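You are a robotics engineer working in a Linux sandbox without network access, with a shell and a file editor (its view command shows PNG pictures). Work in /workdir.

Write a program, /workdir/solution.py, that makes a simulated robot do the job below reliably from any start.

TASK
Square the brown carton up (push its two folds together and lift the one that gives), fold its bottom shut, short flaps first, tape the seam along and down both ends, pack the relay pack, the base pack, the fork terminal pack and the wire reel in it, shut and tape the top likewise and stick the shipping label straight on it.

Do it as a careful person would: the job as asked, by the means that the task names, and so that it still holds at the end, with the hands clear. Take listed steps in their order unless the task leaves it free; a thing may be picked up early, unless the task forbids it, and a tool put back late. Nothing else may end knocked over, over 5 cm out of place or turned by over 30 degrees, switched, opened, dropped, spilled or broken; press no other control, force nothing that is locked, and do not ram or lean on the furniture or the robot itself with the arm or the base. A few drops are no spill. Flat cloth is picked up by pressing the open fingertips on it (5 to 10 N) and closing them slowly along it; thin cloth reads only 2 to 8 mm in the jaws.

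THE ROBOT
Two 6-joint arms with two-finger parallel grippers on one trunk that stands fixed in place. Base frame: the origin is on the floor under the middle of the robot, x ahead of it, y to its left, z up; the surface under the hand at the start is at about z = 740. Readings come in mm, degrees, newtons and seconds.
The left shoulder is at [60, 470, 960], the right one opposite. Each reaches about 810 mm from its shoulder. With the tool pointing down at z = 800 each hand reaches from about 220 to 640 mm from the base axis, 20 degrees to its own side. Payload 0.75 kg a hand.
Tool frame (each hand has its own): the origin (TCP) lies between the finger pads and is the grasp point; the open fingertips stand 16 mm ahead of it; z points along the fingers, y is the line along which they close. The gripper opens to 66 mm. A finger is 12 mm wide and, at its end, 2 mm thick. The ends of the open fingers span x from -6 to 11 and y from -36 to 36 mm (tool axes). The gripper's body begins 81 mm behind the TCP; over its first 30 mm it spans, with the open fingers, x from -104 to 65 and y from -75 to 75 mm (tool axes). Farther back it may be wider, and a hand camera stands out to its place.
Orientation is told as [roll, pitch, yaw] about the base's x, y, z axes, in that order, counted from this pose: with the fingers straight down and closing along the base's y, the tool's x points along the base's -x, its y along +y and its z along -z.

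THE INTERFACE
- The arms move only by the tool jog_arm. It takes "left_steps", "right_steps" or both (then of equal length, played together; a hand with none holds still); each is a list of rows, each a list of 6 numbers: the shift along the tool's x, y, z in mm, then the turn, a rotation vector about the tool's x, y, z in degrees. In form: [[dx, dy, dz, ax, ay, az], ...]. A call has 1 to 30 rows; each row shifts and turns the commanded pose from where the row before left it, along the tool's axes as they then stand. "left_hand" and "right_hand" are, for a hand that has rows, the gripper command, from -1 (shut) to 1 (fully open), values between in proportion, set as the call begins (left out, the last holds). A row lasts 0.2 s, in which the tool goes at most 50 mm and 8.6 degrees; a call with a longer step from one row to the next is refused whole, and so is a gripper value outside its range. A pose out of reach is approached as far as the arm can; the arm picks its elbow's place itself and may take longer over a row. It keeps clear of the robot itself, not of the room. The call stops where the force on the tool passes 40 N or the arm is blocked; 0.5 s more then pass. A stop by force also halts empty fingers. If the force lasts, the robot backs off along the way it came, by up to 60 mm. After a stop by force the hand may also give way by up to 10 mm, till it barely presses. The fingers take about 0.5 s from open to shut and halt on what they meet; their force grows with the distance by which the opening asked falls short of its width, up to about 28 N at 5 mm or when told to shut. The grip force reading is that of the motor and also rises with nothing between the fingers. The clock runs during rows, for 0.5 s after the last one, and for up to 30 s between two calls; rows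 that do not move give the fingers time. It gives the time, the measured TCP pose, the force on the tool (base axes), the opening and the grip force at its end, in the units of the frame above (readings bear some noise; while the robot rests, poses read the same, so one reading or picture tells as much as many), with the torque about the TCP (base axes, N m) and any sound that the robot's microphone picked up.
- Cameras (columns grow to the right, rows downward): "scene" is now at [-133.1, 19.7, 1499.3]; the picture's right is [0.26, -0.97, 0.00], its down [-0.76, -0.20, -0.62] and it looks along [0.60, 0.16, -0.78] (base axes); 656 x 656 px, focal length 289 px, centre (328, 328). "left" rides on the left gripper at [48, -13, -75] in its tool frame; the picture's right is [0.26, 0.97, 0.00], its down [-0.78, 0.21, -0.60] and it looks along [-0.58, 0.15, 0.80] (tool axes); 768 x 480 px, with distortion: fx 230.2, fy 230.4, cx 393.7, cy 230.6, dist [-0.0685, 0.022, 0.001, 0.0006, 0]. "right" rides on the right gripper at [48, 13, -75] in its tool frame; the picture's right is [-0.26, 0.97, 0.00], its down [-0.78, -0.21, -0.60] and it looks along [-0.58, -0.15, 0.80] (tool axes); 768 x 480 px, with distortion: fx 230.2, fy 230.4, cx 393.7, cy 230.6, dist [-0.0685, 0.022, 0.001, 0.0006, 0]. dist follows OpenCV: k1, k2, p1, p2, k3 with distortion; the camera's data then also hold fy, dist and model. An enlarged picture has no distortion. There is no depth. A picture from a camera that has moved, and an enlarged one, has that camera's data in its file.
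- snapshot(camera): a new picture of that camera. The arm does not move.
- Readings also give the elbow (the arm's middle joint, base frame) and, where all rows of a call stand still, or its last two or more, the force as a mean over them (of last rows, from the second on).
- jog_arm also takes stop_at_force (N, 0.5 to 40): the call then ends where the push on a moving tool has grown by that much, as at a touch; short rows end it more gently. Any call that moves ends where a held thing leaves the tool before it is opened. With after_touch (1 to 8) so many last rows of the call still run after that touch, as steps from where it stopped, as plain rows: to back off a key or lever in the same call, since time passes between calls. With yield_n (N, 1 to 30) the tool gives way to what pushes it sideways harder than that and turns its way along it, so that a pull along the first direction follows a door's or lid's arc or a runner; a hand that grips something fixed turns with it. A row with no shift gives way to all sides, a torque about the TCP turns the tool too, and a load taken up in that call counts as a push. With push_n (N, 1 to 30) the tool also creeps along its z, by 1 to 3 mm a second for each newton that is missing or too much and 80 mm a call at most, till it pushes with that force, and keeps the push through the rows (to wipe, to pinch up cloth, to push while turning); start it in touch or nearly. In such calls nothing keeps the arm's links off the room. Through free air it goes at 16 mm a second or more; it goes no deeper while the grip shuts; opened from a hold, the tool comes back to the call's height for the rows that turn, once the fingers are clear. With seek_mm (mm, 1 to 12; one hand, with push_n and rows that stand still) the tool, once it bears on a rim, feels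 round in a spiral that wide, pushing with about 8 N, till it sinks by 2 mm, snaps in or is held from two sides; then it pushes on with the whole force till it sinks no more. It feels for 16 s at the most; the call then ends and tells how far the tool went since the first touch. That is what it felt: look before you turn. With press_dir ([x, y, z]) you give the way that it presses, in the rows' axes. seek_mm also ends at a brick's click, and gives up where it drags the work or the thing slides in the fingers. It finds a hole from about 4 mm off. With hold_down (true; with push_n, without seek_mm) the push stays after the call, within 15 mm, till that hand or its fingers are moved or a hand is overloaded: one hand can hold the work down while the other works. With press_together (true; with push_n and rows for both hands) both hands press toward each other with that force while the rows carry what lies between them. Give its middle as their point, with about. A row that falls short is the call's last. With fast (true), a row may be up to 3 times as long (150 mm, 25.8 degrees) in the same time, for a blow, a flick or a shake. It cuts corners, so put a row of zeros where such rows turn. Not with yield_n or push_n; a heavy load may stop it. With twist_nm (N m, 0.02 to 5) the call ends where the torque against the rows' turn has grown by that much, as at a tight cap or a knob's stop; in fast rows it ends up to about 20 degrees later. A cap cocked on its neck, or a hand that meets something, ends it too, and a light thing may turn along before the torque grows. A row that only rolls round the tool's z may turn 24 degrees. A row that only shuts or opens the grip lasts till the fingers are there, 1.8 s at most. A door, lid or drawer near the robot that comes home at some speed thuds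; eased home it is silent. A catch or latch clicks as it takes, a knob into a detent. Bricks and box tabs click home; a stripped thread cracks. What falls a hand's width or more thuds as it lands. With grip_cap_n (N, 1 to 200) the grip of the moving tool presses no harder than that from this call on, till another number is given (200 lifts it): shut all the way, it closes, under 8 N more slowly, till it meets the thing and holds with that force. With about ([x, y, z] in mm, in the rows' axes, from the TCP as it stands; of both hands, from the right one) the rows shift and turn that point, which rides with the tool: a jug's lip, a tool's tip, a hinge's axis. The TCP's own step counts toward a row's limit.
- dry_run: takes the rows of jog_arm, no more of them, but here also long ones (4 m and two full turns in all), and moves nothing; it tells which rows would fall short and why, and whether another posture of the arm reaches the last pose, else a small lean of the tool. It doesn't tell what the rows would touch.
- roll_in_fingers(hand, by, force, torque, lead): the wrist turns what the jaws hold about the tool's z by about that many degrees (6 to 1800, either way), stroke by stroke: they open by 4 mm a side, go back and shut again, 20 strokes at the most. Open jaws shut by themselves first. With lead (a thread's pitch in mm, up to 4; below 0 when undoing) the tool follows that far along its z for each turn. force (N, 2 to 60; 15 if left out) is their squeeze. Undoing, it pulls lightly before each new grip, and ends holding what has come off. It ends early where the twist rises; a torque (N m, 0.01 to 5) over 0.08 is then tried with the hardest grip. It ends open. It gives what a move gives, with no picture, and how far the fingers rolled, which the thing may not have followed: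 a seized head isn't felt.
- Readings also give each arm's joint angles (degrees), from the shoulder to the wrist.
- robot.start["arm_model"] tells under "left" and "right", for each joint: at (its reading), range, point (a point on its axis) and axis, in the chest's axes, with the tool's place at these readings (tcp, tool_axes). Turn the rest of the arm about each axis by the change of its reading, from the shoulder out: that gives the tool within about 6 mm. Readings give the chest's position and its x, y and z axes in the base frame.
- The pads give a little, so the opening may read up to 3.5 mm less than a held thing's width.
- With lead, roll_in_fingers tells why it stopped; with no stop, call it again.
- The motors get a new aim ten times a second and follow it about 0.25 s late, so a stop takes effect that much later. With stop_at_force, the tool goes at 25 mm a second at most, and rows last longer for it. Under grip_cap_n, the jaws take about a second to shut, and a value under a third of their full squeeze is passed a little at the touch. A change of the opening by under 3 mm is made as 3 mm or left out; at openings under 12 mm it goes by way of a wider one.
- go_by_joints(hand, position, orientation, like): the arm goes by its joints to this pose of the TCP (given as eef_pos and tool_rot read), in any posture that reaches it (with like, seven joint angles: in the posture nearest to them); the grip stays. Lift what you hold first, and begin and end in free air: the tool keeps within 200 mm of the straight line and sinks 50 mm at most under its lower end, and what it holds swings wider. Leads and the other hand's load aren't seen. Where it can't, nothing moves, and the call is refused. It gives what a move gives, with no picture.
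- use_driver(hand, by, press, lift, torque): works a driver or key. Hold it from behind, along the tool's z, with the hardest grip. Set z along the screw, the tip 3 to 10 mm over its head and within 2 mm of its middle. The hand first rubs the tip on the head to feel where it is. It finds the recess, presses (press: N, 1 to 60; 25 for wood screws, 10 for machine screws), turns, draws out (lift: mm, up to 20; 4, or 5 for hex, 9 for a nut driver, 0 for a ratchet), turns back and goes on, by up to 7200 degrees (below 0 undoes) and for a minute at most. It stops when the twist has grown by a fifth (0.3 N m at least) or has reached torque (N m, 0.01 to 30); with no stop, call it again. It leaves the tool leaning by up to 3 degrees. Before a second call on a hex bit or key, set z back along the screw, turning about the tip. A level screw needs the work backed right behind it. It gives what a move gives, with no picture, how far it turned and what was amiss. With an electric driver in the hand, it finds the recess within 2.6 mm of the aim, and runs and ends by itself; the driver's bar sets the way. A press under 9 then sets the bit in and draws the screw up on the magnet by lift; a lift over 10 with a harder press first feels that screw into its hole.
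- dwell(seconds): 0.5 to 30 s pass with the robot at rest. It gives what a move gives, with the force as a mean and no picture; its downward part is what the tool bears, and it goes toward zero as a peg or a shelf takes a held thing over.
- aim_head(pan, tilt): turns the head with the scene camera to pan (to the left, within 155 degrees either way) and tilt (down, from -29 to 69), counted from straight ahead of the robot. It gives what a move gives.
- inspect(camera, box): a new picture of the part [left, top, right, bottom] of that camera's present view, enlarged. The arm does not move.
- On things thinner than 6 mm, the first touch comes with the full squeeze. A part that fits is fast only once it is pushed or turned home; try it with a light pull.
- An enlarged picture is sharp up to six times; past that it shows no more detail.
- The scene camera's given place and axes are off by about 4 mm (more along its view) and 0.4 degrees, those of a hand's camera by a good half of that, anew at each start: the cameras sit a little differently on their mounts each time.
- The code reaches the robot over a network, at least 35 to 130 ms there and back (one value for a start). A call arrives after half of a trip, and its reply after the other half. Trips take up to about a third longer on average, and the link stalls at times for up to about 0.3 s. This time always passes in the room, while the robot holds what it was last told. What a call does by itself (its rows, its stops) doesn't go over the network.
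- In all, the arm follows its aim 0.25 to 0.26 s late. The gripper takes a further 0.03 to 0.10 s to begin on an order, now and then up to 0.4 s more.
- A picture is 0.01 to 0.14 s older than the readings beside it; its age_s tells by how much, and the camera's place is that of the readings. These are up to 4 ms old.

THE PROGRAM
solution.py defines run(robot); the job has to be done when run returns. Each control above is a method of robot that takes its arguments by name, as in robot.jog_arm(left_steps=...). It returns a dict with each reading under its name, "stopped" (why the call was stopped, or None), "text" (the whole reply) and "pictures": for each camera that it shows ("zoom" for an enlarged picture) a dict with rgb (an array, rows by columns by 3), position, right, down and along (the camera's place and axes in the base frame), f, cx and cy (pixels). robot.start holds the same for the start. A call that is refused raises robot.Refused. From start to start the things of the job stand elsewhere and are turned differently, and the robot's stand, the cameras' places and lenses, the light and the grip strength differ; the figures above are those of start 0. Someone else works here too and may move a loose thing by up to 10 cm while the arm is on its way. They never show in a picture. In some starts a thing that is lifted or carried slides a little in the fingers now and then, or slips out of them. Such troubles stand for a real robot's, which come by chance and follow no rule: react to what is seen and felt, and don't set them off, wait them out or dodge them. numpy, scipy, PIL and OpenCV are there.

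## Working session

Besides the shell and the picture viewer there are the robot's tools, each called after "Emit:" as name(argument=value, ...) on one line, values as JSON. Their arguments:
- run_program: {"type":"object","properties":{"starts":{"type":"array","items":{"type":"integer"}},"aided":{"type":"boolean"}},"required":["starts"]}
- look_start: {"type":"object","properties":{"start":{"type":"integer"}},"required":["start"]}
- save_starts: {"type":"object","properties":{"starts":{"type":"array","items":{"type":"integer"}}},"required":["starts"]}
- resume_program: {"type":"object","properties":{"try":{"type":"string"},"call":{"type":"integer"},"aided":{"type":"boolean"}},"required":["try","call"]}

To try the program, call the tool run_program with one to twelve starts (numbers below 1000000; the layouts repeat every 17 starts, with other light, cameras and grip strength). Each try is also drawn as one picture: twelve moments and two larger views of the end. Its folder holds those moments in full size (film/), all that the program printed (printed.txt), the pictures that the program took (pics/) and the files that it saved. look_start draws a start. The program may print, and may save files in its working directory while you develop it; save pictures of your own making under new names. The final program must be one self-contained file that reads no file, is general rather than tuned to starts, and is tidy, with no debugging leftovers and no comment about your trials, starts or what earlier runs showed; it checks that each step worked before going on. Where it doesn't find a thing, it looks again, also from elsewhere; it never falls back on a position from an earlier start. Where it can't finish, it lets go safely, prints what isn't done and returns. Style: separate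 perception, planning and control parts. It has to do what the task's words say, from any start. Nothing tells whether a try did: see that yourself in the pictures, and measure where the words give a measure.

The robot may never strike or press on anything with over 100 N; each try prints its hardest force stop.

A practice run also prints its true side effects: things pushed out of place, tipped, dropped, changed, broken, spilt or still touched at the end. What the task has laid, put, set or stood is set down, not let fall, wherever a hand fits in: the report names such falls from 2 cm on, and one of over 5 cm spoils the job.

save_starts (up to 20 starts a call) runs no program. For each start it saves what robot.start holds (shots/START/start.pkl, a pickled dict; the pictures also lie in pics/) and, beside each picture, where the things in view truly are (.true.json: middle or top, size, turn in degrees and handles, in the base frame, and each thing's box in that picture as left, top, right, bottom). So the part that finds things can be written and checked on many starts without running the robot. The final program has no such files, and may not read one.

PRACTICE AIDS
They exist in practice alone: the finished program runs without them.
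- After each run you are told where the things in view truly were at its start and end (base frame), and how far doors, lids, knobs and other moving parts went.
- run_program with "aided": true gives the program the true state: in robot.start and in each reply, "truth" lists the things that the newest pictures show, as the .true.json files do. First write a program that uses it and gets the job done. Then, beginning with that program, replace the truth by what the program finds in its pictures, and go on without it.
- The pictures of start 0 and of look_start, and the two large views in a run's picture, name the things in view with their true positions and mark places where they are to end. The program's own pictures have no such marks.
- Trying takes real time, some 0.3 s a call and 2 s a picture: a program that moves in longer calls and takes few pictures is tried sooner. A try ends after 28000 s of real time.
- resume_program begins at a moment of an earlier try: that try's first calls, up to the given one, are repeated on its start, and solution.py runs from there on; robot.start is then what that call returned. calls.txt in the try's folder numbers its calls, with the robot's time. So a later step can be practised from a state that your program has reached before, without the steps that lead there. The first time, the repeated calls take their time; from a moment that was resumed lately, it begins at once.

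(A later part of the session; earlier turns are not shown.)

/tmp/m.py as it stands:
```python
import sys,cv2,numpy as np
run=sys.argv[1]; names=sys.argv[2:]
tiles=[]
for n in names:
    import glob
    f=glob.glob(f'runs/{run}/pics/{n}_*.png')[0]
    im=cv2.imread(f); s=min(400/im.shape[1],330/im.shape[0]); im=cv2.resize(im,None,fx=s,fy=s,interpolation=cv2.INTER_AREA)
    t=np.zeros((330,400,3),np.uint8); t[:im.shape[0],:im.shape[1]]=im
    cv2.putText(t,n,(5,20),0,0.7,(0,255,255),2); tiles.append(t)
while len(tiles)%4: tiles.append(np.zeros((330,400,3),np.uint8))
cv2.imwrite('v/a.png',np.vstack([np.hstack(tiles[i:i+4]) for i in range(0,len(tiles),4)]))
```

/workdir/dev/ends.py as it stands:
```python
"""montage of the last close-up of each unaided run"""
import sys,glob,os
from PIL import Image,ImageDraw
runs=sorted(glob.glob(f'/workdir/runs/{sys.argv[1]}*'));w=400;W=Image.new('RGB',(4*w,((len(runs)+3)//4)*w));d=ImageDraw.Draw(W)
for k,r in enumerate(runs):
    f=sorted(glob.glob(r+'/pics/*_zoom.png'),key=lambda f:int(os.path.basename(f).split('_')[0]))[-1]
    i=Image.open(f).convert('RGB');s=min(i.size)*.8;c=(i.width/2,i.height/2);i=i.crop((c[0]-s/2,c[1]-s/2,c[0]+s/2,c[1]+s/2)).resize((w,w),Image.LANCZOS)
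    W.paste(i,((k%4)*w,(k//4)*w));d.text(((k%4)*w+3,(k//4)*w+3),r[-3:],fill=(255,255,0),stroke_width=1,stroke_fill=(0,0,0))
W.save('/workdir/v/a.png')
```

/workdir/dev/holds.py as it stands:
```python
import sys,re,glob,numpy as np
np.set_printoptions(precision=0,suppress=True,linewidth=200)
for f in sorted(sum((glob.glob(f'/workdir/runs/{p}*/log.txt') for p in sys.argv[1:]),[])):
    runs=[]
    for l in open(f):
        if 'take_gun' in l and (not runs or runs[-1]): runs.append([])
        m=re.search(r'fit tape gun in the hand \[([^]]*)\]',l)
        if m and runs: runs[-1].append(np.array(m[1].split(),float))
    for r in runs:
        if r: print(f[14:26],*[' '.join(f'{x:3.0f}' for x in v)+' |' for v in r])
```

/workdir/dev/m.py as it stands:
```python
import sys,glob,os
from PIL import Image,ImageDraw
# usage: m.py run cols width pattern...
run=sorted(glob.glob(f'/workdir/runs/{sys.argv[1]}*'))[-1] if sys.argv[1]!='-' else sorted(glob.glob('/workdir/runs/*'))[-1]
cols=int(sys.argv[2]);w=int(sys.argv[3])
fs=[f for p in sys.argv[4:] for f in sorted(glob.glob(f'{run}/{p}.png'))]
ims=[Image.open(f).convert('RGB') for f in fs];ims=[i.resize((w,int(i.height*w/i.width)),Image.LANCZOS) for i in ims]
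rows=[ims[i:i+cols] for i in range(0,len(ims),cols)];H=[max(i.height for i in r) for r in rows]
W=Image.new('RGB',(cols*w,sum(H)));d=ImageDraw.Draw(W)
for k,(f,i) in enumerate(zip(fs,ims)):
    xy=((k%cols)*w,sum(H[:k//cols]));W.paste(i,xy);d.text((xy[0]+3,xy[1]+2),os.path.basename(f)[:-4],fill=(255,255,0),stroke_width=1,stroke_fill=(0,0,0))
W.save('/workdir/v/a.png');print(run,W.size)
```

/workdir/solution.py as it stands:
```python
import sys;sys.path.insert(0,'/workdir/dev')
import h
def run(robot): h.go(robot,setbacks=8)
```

Emit:
run_program(starts=[286,279], aided=true)

```text
start 286: the program ran to its end; ended at 1483 s after 645 calls; force stops 0; side effects: none; picture: runs/133_start286/film.png
truly, at the start (base frame, mm): relay pack middle [309.0, -97.0, 759.0], turned 89.0 degrees; brown carton inside top [322.0, -311.0, 818.0], turned -64.0 degrees; base pack middle [318.0, 149.0, 757.0], turned 12.0 degrees; fork terminal pack middle [416.0, -7.0, 755.0], turned 121.0 degrees; wire reel middle [526.0, 81.0, 758.0], turned -66.0 degrees; shipping label middle [573.0, -49.0, 815.0], turned -95.0 degrees; brown carton back wall middle [428.0, -426.0, 751.0], turned to 178.0 degrees (shut 90.0, open 0.0); brown carton back bottom flap middle [348.0, -465.0, 751.0], turned to 0.0 degrees (shut 90.0, open 0.0); brown carton back top flap middle [508.0, -387.0, 751.0], turned to 0.0 degrees (shut 90.0, open 0.0); brown carton front bottom flap middle [282.0, -331.0, 742.0], turned to 0.0 degrees (shut 90.0, open 0.0); brown carton left wall middle [347.0, -260.0, 748.0], turned to 2.0 degrees (shut 90.0, open 0.0); brown carton left bottom flap middle [270.0, -297.0, 748.0], turned to 0.0 degrees (shut 90.0, open 0.0); brown carton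 front top flap middle [442.0, -252.0, 742.0], turned to 0.0 degrees (shut 90.0, open 0.0); brown carton left top flap middle [423.0, -223.0, 748.0], turned to 0.0 degrees (shut 90.0, open 0.0); red tape gun middle [460.0, -703.0, 769.0], turned 31.0 degrees; carton leaflet middle [749.0, -447.0, 873.0], turned -93.0 degrees
truly, at the end (base frame, mm): brown carton middle [297.0, -149.0, 792.0], turned 155.0 degrees; fork terminal pack middle [343.0, -56.0, 797.0], turned -25.0 degrees; wire reel middle [313.0, -114.0, 800.0], turned -178.0 degrees; shipping label middle [340.0, -54.0, 846.0], turned -115.0 degrees; red tape gun middle [458.0, -706.0, 769.0], turned 30.0 degrees
truly, parts that move: brown carton back wall turns from 90 (shut) to 0 (open) degrees: 178 at the start, 45 to 178 on the way, 90.4 at the end; brown carton back bottom flap turns from 90 (shut) to 0 (open) degrees: 0 at the start, -0.7 to 90.2 on the way, 90 at the end; brown carton back top flap turns from 90 (shut) to 0 (open) degrees: 0 at the start, -72.1 to 89.4 on the way, 89.4 at the end; brown carton front bottom flap turns from 90 (shut) to 0 (open) degrees: 0 at the start, -0.7 to 90.9 on the way, 90 at the end; brown carton left wall turns from 90 (shut) to 0 (open) degrees: 2 at the start, 2 to 135 on the way, 89.6 at the end; brown carton left bottom flap turns from 90 (shut) to 0 (open) degrees: 0 at the start, 0 to 154.5 on the way, 89.7 at the end; brown carton front top flap turns from 90 (shut) to 0 (open) degrees: 0 at the start, -73.9 to 90.5 on the way, 90.3 at the end; brown carton left top flap turns from 90 (shut) to 0 (open) degrees: 0 at the start, -0.6 to 138.8 on the way, 90 at the end
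setback 100 the wire reel was moved make_room:2044 take_item:2018
setback 309 no tape was laid on the seam tape:2244 run_tape:2303
DONE
0:0, 1:80,91,104,117,128,141, 2:147,154,165, 3:166,201, 4:202,215, 5:216,237, 6:238,252, 7:253, 8:269,326,394, 9:397, 10:411,431, 11:432,448, 12:450,466, 13:468,483, 14:485,500, 15:502,518, 16:519,532, 17:533, 18:550,612, 19:615, 20:634, end 645 1395s

start 279: the program ran to its end; ended at 1372 s after 580 calls; force stops 0; side effects: none; picture: runs/133_start279/film.png
truly, at the start (base frame, mm): brown carton middle [325.0, -124.0, 742.0], turned -88.0 degrees; relay pack middle [383.0, 140.0, 759.0], turned 131.0 degrees; brown carton inside top [280.0, -126.0, 818.0], turned -88.0 degrees; base pack middle [336.0, 267.0, 757.0], turned 167.0 degrees; fork terminal pack middle [437.0, 27.0, 755.0], turned 140.0 degrees; wire reel middle [543.0, 228.0, 758.0], turned 165.0 degrees; shipping label middle [563.0, 89.0, 815.0], turned -82.0 degrees; brown carton left wall middle [324.0, -89.0, 748.0], turned to 2.0 degrees (shut 90.0, open 0.0); brown carton left top flap middle [408.0, -86.0, 748.0], turned to 0.0 degrees (shut 90.0, open 0.0); brown carton left bottom flap middle [239.0, -92.0, 748.0], turned to 0.0 degrees (shut 90.0, open 0.0); brown carton front top flap middle [414.0, -121.0, 742.0], turned to 0.0 degrees (shut 90.0, open 0.0); brown carton front bottom flap middle [236.0, -128.0, 742.0], turned to 0.0 degrees (shut 90.0, open 0.0); brown carton back wall middle [331.0, -274.0, 751.0], turned to 178.0 degrees (shut 90.0, open 0.0); brown carton back top flap middle [419.0, -271.0, 751.0], turned to 0.0 degrees (shut 90.0, open 0.0); brown carton back bottom flap middle [242.0, -277.0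, 751.0], turned to 0.0 degrees (shut 90.0, open 0.0); label feeder middle [588.0, 92.0, 777.0], turned -82.0 degrees
truly, at the end (base frame, mm): brown carton middle [306.0, -134.0, 792.0], turned 160.0 degrees; relay pack middle [304.0, -57.0, 765.0], turned -18.0 degrees; base pack middle [368.0, -81.0, 765.0], turned -19.0 degrees; fork terminal pack middle [342.0, -34.0, 796.0], turned -20.0 degrees; wire reel middle [315.0, -97.0, 800.0], turned 61.0 degrees; shipping label middle [341.0, -32.0, 845.0], turned -109.0 degrees; red tape gun middle [441.0, -514.0, 769.0], turned -8.0 degrees
truly, parts that move: brown carton left wall turns from 90 (shut) to 0 (open) degrees: 2 at the start, 2 to 135 on the way, 90.1 at the end; brown carton left top flap turns from 90 (shut) to 0 (open) degrees: 0 at the start, -0.5 to 138.8 on the way, 91.4 at the end; brown carton left bottom flap turns from 90 (shut) to 0 (open) degrees: 0 at the start, 0 to 155.4 on the way, 89.7 at the end; brown carton front top flap turns from 90 (shut) to 0 (open) degrees: 0 at the start, -74.1 to 90.6 on the way, 90.4 at the end; brown carton front bottom flap turns from 90 (shut) to 0 (open) degrees: 0 at the start, -0.7 to 91 on the way, 90 at the end; brown carton back wall turns from 90 (shut) to 0 (open) degrees: 178 at the start, 45 to 178 on the way, 89.9 at the end; brown carton back top flap turns from 90 (shut) to 0 (open) degrees: 0 at the start, -73.7 to 89.7 on the way, 89.7 at the end; brown carton back bottom flap turns from 90 (shut) to 0 (open) degrees: 0 at the start, -0.7 to 90 on the way, 90 at the end
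DONE
0:0, 1:82,94,106,118,133, 2:139,149, 3:150,185, 4:186,198, 5:199,220, 6:221,235, 7:236, 8:253,311, 9:314, 10:327,347,363, 11:364,380, 12:382,399, 13:401,418, 14:420,436, 15:438,454, 16:455,468, 17:469, 18:488,547, 19:550, 20:569, end 580 1291s
```

```bash
cd /workdir; cp dev/sol_132.py solution.py; python3 dev/holds.py 133 | cut -c1-140; sed -n '/checkpoint 269/,/checkpoint 326/p' runs/133_start286/log.txt | cut -c1-220 | head -70
```

```text
133_start279   9  -0   4   4   5   1 |   1   0  -0  -0   0  -0 |  -1   1  -2  -1  -0  -0 |   3   0  -1  -0   0   0 |
133_start279   9  -0   4   4   5   1 |   0   0  -0  -0   0   0 |   0   0  -2   0  -0  -0 |   4  -0  -1   0   1   0 |
133_start286  13   0  -1   3   5   1 |   1   1  -0  -0  -0  -0 |  -2   1   1   0  -0   0 |   2   1   1   0  -0   0 |
133_start286  12  -0  -1   4   5   1 |   1   1  -0  -0  -0  -0 |  -3   1   1   1  -0   0 |   2   0   2   1   0   0 |
133_start286  12   0  -2   3   6   1 |   1   1  -0  -1  -0  -0 |  -2   1   1   0  -0  -0 |   4  -0   2   0   1  -1 |
== checkpoint 269 8
== checkpoint 269 8
270 t576 insp take_gun:2252  
   fit tape gun [ 461.1 -703.5   30.6] 0.80 0.95
272 t580 jog_ take_gun:2255  r[ 429 -740   73] o55 F[-2  1  0] C[ 307 -164  866] y-17 t90 fb=91 ft=5 kb=90 kt=-1 kw=89 lb=101 lw=89
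273 t581 jog_ take_gun:2256  r[ 429 -741   72] o55 F[-3  3  0] C[ 307 -164  866] y-17 t90 fb=91 ft=5 kb=90 kt=-1 kw=89 lb=101 lw=89
274 t581 insp take_gun:2257  
   fit tape gun [ 461.  -703.6   30.6] 0.80 0.95
275 t584 jog_ take_gun:2260  r[ 430 -742    5] o55 F[ 3 -4 -1] C[ 307 -164  866] y-17 t90 fb=91 ft=5 kb=90 kt=-1 kw=89 lb=101 lw=89
276 t586 jog_ take_gun:2260  r[ 430 -743    1] o55 F[ 4 -4 -1] C[ 307 -164  866] y-17 t90 fb=91 ft=5 kb=90 kt=-1 kw=89 lb=101 lw=89
277 t587 jog_ take_gun:2260  r[ 429 -742   -2] o55 F[-1  0  0] C[ 307 -164  866] y-17 t90 fb=91 ft=5 kb=90 kt=-1 kw=89 lb=101 lw=89
278 t588 jog_ take_gun:2260  r[ 430 -742   -3] o55 F[-3  3  4] C[ 307 -164  866] y-17 t90 fb=91 ft=5 kb=90 kt=-1 kw=89 lb=101 lw=89
279 t590 jog_ take_gun:2261  r[ 428 -741    7] o55 F[ 0  0 -2] C[ 307 -164  866] y-17 t90 fb=91 ft=5 kb=90 kt=-1 kw=89 lb=101 lw=89
280 t591 jog_ take_gun:2262  r[ 430 -742    9] o55 F[ 3 -3 -1] C[ 307 -164  866] y-17 t90 fb=91 ft=5 kb=90 kt=-1 kw=89 lb=101 lw=89
281 t595 jog_ take_gun:2263  r[ 429 -742    8] o22 F[ 3 -3  0] C[ 307 -164  866] y-17 t90 fb=91 ft=5 kb=90 kt=-1 kw=89 lb=101 lw=89
282 t599 jog_ take_gun:2265  r[ 430 -740  120] o22 F[-1  2 -5] rol[ 423 -494 -126] q[ 13  60 -73] TRUE[ 420 -488 -140] d1 lean58/20 T58 C[ 307 -164  866] y-17 t90 fb=91 ft=5 kb=90 kt=-1 kw=89 lb=101 lw=89
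283 t600 jog_ take_gun:2266  r[ 430 -740  120] o22 F[-2  1 -6] rol[ 423 -494 -125] q[ 13  60 -73] TRUE[ 421 -489 -140] d1 lean58/20 T58 C[ 307 -164  866] y-17 t90 fb=91 ft=5 kb=90 kt=-1 kw=89 lb=101 lw=89
284 t602 jog_ take_gun:2269  r[ 431 -742  201] o22 F[ 7 -7 -3] rol[ 425 -496  -44] q[ 12  73 -71] TRUE[ 422 -489  -60] d1 lean58/20 T58 C[ 307 -164  866] y-17 t90 fb=91 ft=5 kb=90 kt=-1 kw=89 lb=101 lw=89
285 t609 jog_ show_gun:2285  r[ 267 -308  327] o22 F[ 1 -2 -9] rol[ 108 -270    4] q[38 59 70] TRUE[ 112 -252   -6] d1 lean18/19 T18 C[ 307 -164  866] y-17 t90 fb=91 ft=5 kb=90 kt=-1 kw=89 lb=101 lw=89
286 t612 jog_ show_gun:2285  r[ 304 -274  383] o22 F[ 1 -1 -4] rol[  -7 -185   25] q[ 48  54 123] TRUE[   2 -168   17] d2 lean-6/-13 T-6 C[ 307 -164  866] y-17 t90 fb=91 ft=5 kb=90 kt=-1 kw=89 lb=101 lw=89
287 t612 insp seen_hold:2282  
   fit tape gun in the hand [12.9  0.1 -1.   2.8  4.8  1.3] 0.55 0.86
288 t615 jog_ show_gun:2285  r[ 300 -275  394] o22 F[-5  0 -9] rol[ -11 -185   23] q[ 45  63 125] TRUE[ -10 -181   28] d-0 lean-2/-13 T-1 C[ 307 -164  866] y-17 t90 fb=91 kb=90 kt=-1 kw=89 lb=101 lw=89 rb=98
289 t615 insp seen_hold:2282  
   fit tape gun in the hand [ 0.7  1.  -0.1 -0.1 -0.1 -0.2] 0.55 0.87
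290 t617 jog_ run_tape:2299  r[ 301 -266  442] o22 F[-2  0 -7] rol[  -9 -186   71] q[ 50  78 117] TRUE[ -11 -183   77] d0 lean-1/0 T-1 C[ 307 -164  866] y-17 t90 fb=91 kb=90 kt=-1 kw=89 lb=101 lw=89 rb=98
291 t620 jog_ show_gun:2285  r[ 478 -118  428] o22 F[-11  -5  -9] rol[121   3  56] q[ 47  77 122] TRUE[117   6  64] d-1 lean-1/8 T-1 C[ 307 -164  866] y-17 t90 fb=91 kb=90 kt=-1 kw=89 lb=101 lw=89 rb=98
292 t620 insp seen_hold:2282  
   fit tape gun in the hand [-2.3  1.3  0.8  0.1 -0.2  0. ] 0.69 0.94
293 t623 jog_ lay_strip:2309  r[ 485 -126  419] o22 F[8 3 0] rol[144   4  46] q[ 39  60 129] TRUE[142   9  53] d-0 lean-2/-5 T-1 C[ 307 -164  866] y-17 t90 fb=91 kb=90 kw=89 lb=101 lw=89 rb=98
294 t626 jog_ roll:2336  r[ 483 -127  328] o22 F[ 0  0 -6] rol[144   2 -46] q[ 47  46 115] TRUE[141   7 -39] d-0 lean-2/-5 T-1 C[ 307 -164  866] y-17 t90 fb=91 kb=90 kw=89 lb=101 lw=89 rb=98
295 t627 jog_ roll:2337  r[ 481 -126  326] o22 F[ 2  1 -2] rol[139   2 -48] q[ 47  46 115] TRUE[135   6 -40] d-1 lean-2/-5 T-1 C[ 307 -164  866] y-17 t90 fb=91 kb=90 kw=89 lb=101 lw=89 rb=98
296 t629 jog_ roll:2340  l[277 -85 186] o51 F[-6  4 13] r[ 460 -118  322] o23 F[ 7  1 -4] rol[108   3 -50] q[ 47  45 117] TRUE[129   6 -45] d6 lean-1/-5 T0 C[ 307 -164  866] y-17 t90 fb=91 kb=90 kw=89 lb=101 lw=89 rb=98 
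297 t632 jog_ roll:2343  r[ 447 -114  372] o24 F[ 5  0 -2] rol[94  5 -1] q[ 42  50 126] TRUE[125   9   3] d9 lean-3/-5 T-1 C[ 307 -164  866] y-17 t90 fb=91 kb=90 kw=89 lb=101 lw=89 rb=98 heard: rip, rip
298 t636 jog_ roll:2345  l[276 -84 186] o50 F[-1  2 12] r[ 472 -123  409] o22 F[-1  0 -6] rol[130   1  36] q[ 39  58 128] TRUE[134   5  39] d1 lean-2/-5 T-1 C[ 307 -164  866] y-17 t90 fb=91 kb=90 kw=89 lb=101 lw=89 rb=98
299 t638 jog_ show_gun:2285  r[ 476 -116  421] o22 F[-8 -2 -9] rol[117   2  50] q[ 47  77 122] TRUE[119   7  54] d1 lean-2/9 T-1 C[ 307 -164  866] y-17 t90 fb=91 kb=90 kw=89 lb=101 lw=89 rb=98
300 t638 insp seen_hold:2282  
   fit tape gun in the hand [ 1.5  1.   1.3  0.2 -0.1  0.1] 0.70 0.89
301 t644 jog_ lay_strip:2314  r[287 -68 348] o22 F[ 0 -4 -5] rol[102   0  44] q[ 96 -37  38] TRUE[100  -7  40] d-1 lean-3/-4 T0 C[ 307 -164  866] y-17 t90 fb=91 kb=90 kw=89 lb=101 lw=89 rb=98
302 t646 jog_ roll:2336  r[287 -68 348] o22 F[-1 -4 -6] rol[101   1  44] q[ 96 -37  38] TRUE[101  -7  41] d-1 lean-3/-4 T0 C[ 307 -164  866] y-17 t90 fb=91 kb=90 kw=89 lb=101 lw=89 rb=98
303 t647 jog_ roll:2337  r[287 -65 349] o22 F[ 0  0 -2] rol[98  4 42] q[ 97 -37  39] TRUE[98 -4 39] d-1 lean-3/-4 T0 C[ 307 -164  866] y-17 t90 fb=91 kb=90 kw=89 lb=101 lw=89 rb=98
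304 t648 jog_ roll:2337  r[287 -67 347] o22 F[ 0  0 -6] rol[99  1 40] q[ 97 -37  38] TRUE[98 -6 36] d-1 lean-3/-4 T0 C[ 307 -164  866] y-17 t90 fb=91 kb=90 kw=89 lb=101 lw=89 rb=98
305 t650 jog_ roll:2340  l[276 -84 186] o50 F[ 1  0 13] r[283 -65 314] o23 F[0 0 0] rol[90  3  3] q[ 89 -37  51] TRUE[101 -12  15] d5 lean-4/-6 T1 C[ 308 -162  866] y-17 t90 fb=91 kb=90 kw=89 lb=101 lw=89 rb=98
306 t653 jog_ roll:2343  r[251 -55 313] o23 F[ 1 -1  0] rol[56  0  1] q[ 93 -44  50] TRUE[ 68 -13  14] d5 lean-4/-6 T1 C[ 308 -162  866] y-17 t90 fb=91 kb=90 kw=89 lb=101 lw=89 rb=98
307 t655 jog_ lay_strip:2317  r[287 -66 344] o22 F[ 0  0 -7] rol[98  1 37] q[ 97 -37  39] TRUE[ 96 -13  32] d-1 lean-2/-6 T1 C[ 308 -162  866] y-17 t90 fb=91 kb=90 kw=89 lb=101 lw=89 rb=98
308 t661 jog_ show_gun:2285  r[ 476 -116  424] o22 F[-8 -3 -9] rol[115   5  56] q[ 48  76 122] TRUE[113 -11  55] d-1 lean3/8 T3 C[ 308 -162  866] y-17 t90 fb=91 kb=90 kw=89 lb=101 lw=89 rb=98
309 t664 jog_ run_tape:2301  r[ 300 -264  443] o22 F[ 3  2 -1] rol[ -15 -182   75] q[ 51  79 117] TRUE[ -17 -197   73] d-0 lean2/-0 T3 C[ 308 -162  866] y-17 t90 fb=91 kb=90 kw=89 lb=101 lw=89 rb=98 heard: snap
SETBACK no tape was laid on the seam
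310 t666 jog_ back_off:1966  r[ 301 -266  445] o22 F[-2  0 -9] rol[ -10 -186   76] q[ 50  79 117] TRUE[ -12 -201   75] d-0 lean3/-0 T4 C[ 308 -162  866] y-17 t90 fb=91 kb=90 kw=89 lb=101 lw=89 rb=98
311 t672 jog_ back_off:1966  r[ 336 -556  242] o22 F[-6  4 -5] rol[ 306 -420  -34] q[ 21  74 -25] TRUE[ 308 -421  -35] d-1 lean53/36 T55 C[ 308 -162  866] y-17 t90 fb=91 kb=90 kw=89 lb=101 lw=89 rb=98
312 t675 jog_ back_off:1966  r[ 421 -746  198] o22 F[-2  3 -5] rol[ 412 -496  -69] q[ 12  72 -73] TRUE[ 417 -495  -65] d-1 lean59/23 T59 C[ 308 -162  866] y-17 t90 fb=91 kb=90 kw=89 lb=101 lw=89 rb=98
313 t678 jog_ back_off:1966  r[ 422 -747  119] o22 F[ 0  0 -4] rol[ 414 -497 -147] q[ 13  59 -75] TRUE[ 419 -498 -146] d-2 lean58/23 T59 C[ 308 -162  866] y-17 t90 fb=91 kb=90 kw=89 lb=101 lw=89 rb=98
314 t681 jog_ back_off:1966  r[ 422 -748   14] o22 F[-3  2 -1] rol[ 416 -499 -252] q[ 15  44 -79] TRUE[ 435 -480 -160] d2 lean81/8 T87 C[ 308 -162  866] y-17 t90 fb=91 kb=90 kw=89 lb=101 lw=89 rb=98
315 t683 jog_ back_off:1966  r[ 421 -749    9] o22 F[0 0 1] C[ 308 -162  866] y-17 t90 fb=91 kb=90 kw=89 lb=101 lw=89 rb=98
316 t684 jog_ back_off:1966  r[ 420 -749    9] o56 F[0 0 0] C[ 308 -162  866] y-17 t90 fb=91 kb=90 kw=89 lb=101 lw=89 rb=98
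317 t686 jog_ back_off:1966  r[ 415 -751   51] o56 F[ 4 -3 -1] C[ 308 -162  866] y-17 t90 fb=91 kb=90 kw=89 lb=101 lw=89 rb=98
318 t688 jog_ back_off:1966  l[276 -85 187] o66 F[-1  1  0] C[ 308 -162  866] y-16 t90 fb=91 kb=90 kw=89 lb=97 lw=89 rb=95 left hand out of reach, approached as far as the arm can: row 1 (row 1: the arm can't take that p
319 t689 jog_ back_off:1966  l[276 -85 187] o66 F[-1  2  0] C[ 308 -162  866] y-16 t90 fb=91 kb=90 kw=89 lb=97 lw=89 rb=95
320 t692 jog_ back_off:1966  l[280 -55 311] o66 F[-2  2 -1] C[ 308 -157  866] y-17 t90 fb=90 kb=90 kw=89 lb=94 lw=89 rb=95
323 t698 jog_ back_off:1966  r[ 414 -750   53] o66 F[-4  5  0] C[ 308 -157  866] y-17 t90
324 t701 jog_ back_off:1966  r[ 410 -753  283] o66 F[0 0 1] C[ 308 -157  866] y-17 t90
== checkpoint 326 8
```

```bash
cd /workdir; python3 /tmp/m.py 132_start286 335 337 340 349 382 383 384 385 604 606 609 637 643 644 645 653; ls runs/132_start286/pics/*_zoom.png | sed -n '75,100p' | tr '\n' ' '
```

```text
runs/132_start286/pics/382_zoom.png runs/132_start286/pics/383_zoom.png runs/132_start286/pics/384_zoom.png runs/132_start286/pics/385_zoom.png runs/132_start286/pics/397_zoom.png runs/132_start286/pics/398_zoom.png runs/132_start286/pics/419_zoom.png runs/132_start286/pics/420_zoom.png runs/132_start286/pics/421_zoom.png runs/132_start286/pics/424_zoom.png runs/132_start286/pics/436_zoom.png runs/132_start286/pics/437_zoom.png runs/132_start286/pics/438_zoom.png runs/132_start286/pics/439_zoom.png runs/132_start286/pics/443_zoom.png runs/132_start286/pics/457_zoom.png runs/132_start286/pics/458_zoom.png runs/132_start286/pics/459_zoom.png runs/132_start286/pics/460_zoom.png runs/132_start286/pics/463_zoom.png runs/132_start286/pics/475_zoom.png runs/132_start286/pics/476_zoom.png runs/132_start286/pics/477_zoom.png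 runs/132_start286/pics/478_zoom.png runs/132_start286/pics/483_zoom.png runs/132_start286/pics/495_zoom.png 
```

View /workdir/v/a.png

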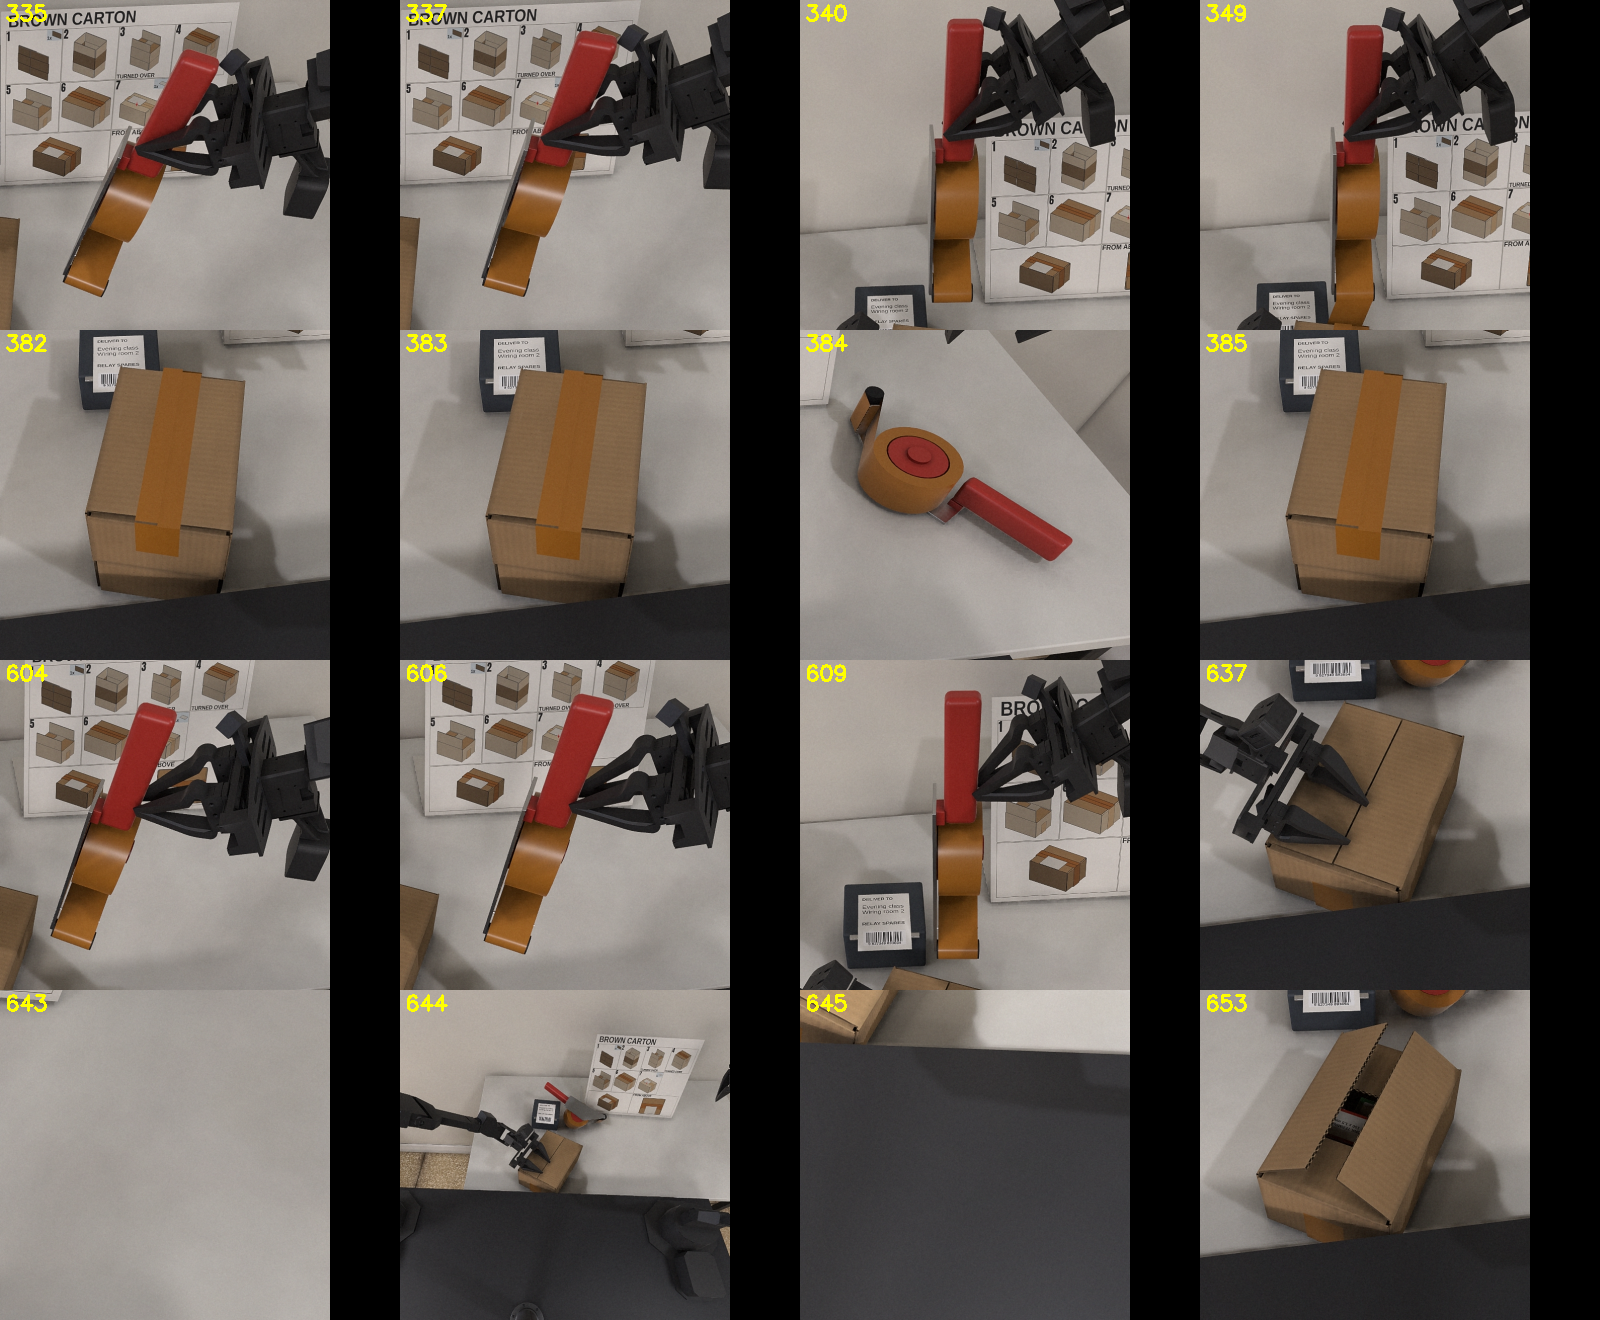

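```bash
cd /workdir; for f in runs/1[0-3]*/log.txt; do grep -H -B1 "held thing left" $f | grep "held thing left" | cut -c1-150; done | awk '{print $1,$2,$4}' | sed 's#runs/##;s#/log.txt##' | grep -v -E "carry_by_flaps|bend_short|bend_past" | head -60; echo; ls runs/1[0-3]*/log.txt | wc -l; grep -h "^setback" runs/1[1-3]*/printed.txt | sed -E 's/^setback [0-9]+ //; s/:[0-9]+//g' | sort | uniq -c | sort -rn
```

```text
118_start205:244 t528 fold_short_flaps:2166
118_start206:237 t490 fold_short_flaps:2166
118_start213:242 t527 fold_short_flaps:2166
118_start214:118 t202 make_room:2023
118_start214:225 t469 fold_short_flaps:2166
118_start214:226 t470 fold_short_flaps:2166
118_start214:227 t472 fold_short_flaps:2166
118_start215:225 t488 fold_short_flaps:2166
118_start216:252 t536 fold_short_flaps:2166
118_start216:424 t963 pack:2341
118_start217:130 t233 make_room:2023
118_start217:142 t260 make_room:2023
118_start217:256 t550 fold_short_flaps:2166
118_start218:239 t500 fold_short_flaps:2166
118_start218:458 t1030 fold_short_flaps:2166
118_start219:433 t986 fold_short_flaps:2166
118_start220:89 t144 make_room:2023
118_start220:482 t1078 fold_short_flaps:2166
118_start220:604 t1378 run_tape:2271
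118_start227:254 t541 fold_short_flaps:2166
119_start205:542 t1250 fold_short_flaps:2172
119_start220:242 t516 fold_short_flaps:2172
119_start228:223 t472 fold_short_flaps:2172
119_start228:224 t475 fold_short_flaps:2172
119_start228:455 t1014 fold_short_flaps:2172
119_start229:400 t927 pack:2359
119_start229:486 t1109 fold_short_flaps:2172
119_start230:481 t1127 fold_short_flaps:2172
119_start233:249 t545 fold_short_flaps:2172
119_start233:250 t546 fold_short_flaps:2172
119_start233:479 t1104 fold_short_flaps:2172
119_start234:248 t524 fold_short_flaps:2172
119_start234:470 t1066 fold_short_flaps:2172
119_start235:116 t195 make_room:2029
119_start235:250 t530 fold_short_flaps:2172
119_start236:240 t502 fold_short_flaps:2172
119_start236:387 t882 pack:2359
119_start236:400 t906 pack:2359
119_start236:483 t1083 fold_short_flaps:2172
119_start237:231 t491 fold_short_flaps:2172
120_start229:380 t878 pack:2369
120_start241:436 t994 pack:2369
120_start246:427 t1004 pack:2369
120_start250:126 t209 make_room:2033
120_start250:419 t950 pack:2369
123_start266:127 t225 make_room:2044
123_start266:368 t807 take_gun:2264
123_start268:437 t1030 pack:2380
123_start269:382 t870 pack:2380
123_start273:659 t1521 take_gun:2264
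124_start266:400 t819 take_gun:2264
131_start205:102 t165 make_room:2045
131_start241:104 t159 make_room:2045
131_start241:116 t186 make_room:2045
131_start268:372 t856 pack:2385
131_start270:368 t833 pack:2385
131_start273:150 t261 make_room:2045

75
     12 something slipped from the fingers pack move follow
     11 something slipped from the fingers make_room move follow
     10 no tape was laid on the seam tape run_tape
      3 the relay pack is not between the fingers pack take_item take
      3 the fork terminal pack was moved make_room take_item
      3 the base pack was moved make_room take_item
      3 something slipped from the fingers tape take_gun move
      2 the wire reel was moved make_room take_item
      2 the tape gun is not seen as expected tape take_gun lying_gun
      2 the long flaps are not held down tape persist persist
      2 the fork terminal pack is not between the fingers make_room take_item take
      2 a joint of the right arm would reach its end tape run_tape move
      2 a hand was stopped on its way fold_long_flaps move follow
      1 the wire reel was moved pack take_item
      1 the wire reel is not between the fingers make_room take_item take
      1 the relay pack was moved pack take_item
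      1 the relay pack is not between the fingers make_room take_item take
      1 the fork terminal pack was moved pack take_item
      1 the fork terminal pack is not between the fingers pack take_item take
      1 the base pack is not between the fingers pack take_item take
      1 something slipped from the fingers tape run_tape move
      1 a hand was stopped on its way tape run_tape lay_strip
      1 a hand was stopped on its way square_up lift_fold move
```

```bash
cd /workdir; python3 dev/ends.py 132; wc -l runs/132_*/calls.txt
```

```text
   550 runs/132_start275/calls.txt
   651 runs/132_start276/calls.txt
   584 runs/132_start277/calls.txt
   588 runs/132_start278/calls.txt
   574 runs/132_start279/calls.txt
   600 runs/132_start280/calls.txt
   593 runs/132_start281/calls.txt
   563 runs/132_start282/calls.txt
   570 runs/132_start283/calls.txt
   586 runs/132_start284/calls.txt
   572 runs/132_start285/calls.txt
   868 runs/132_start286/calls.txt
  7299 total
```

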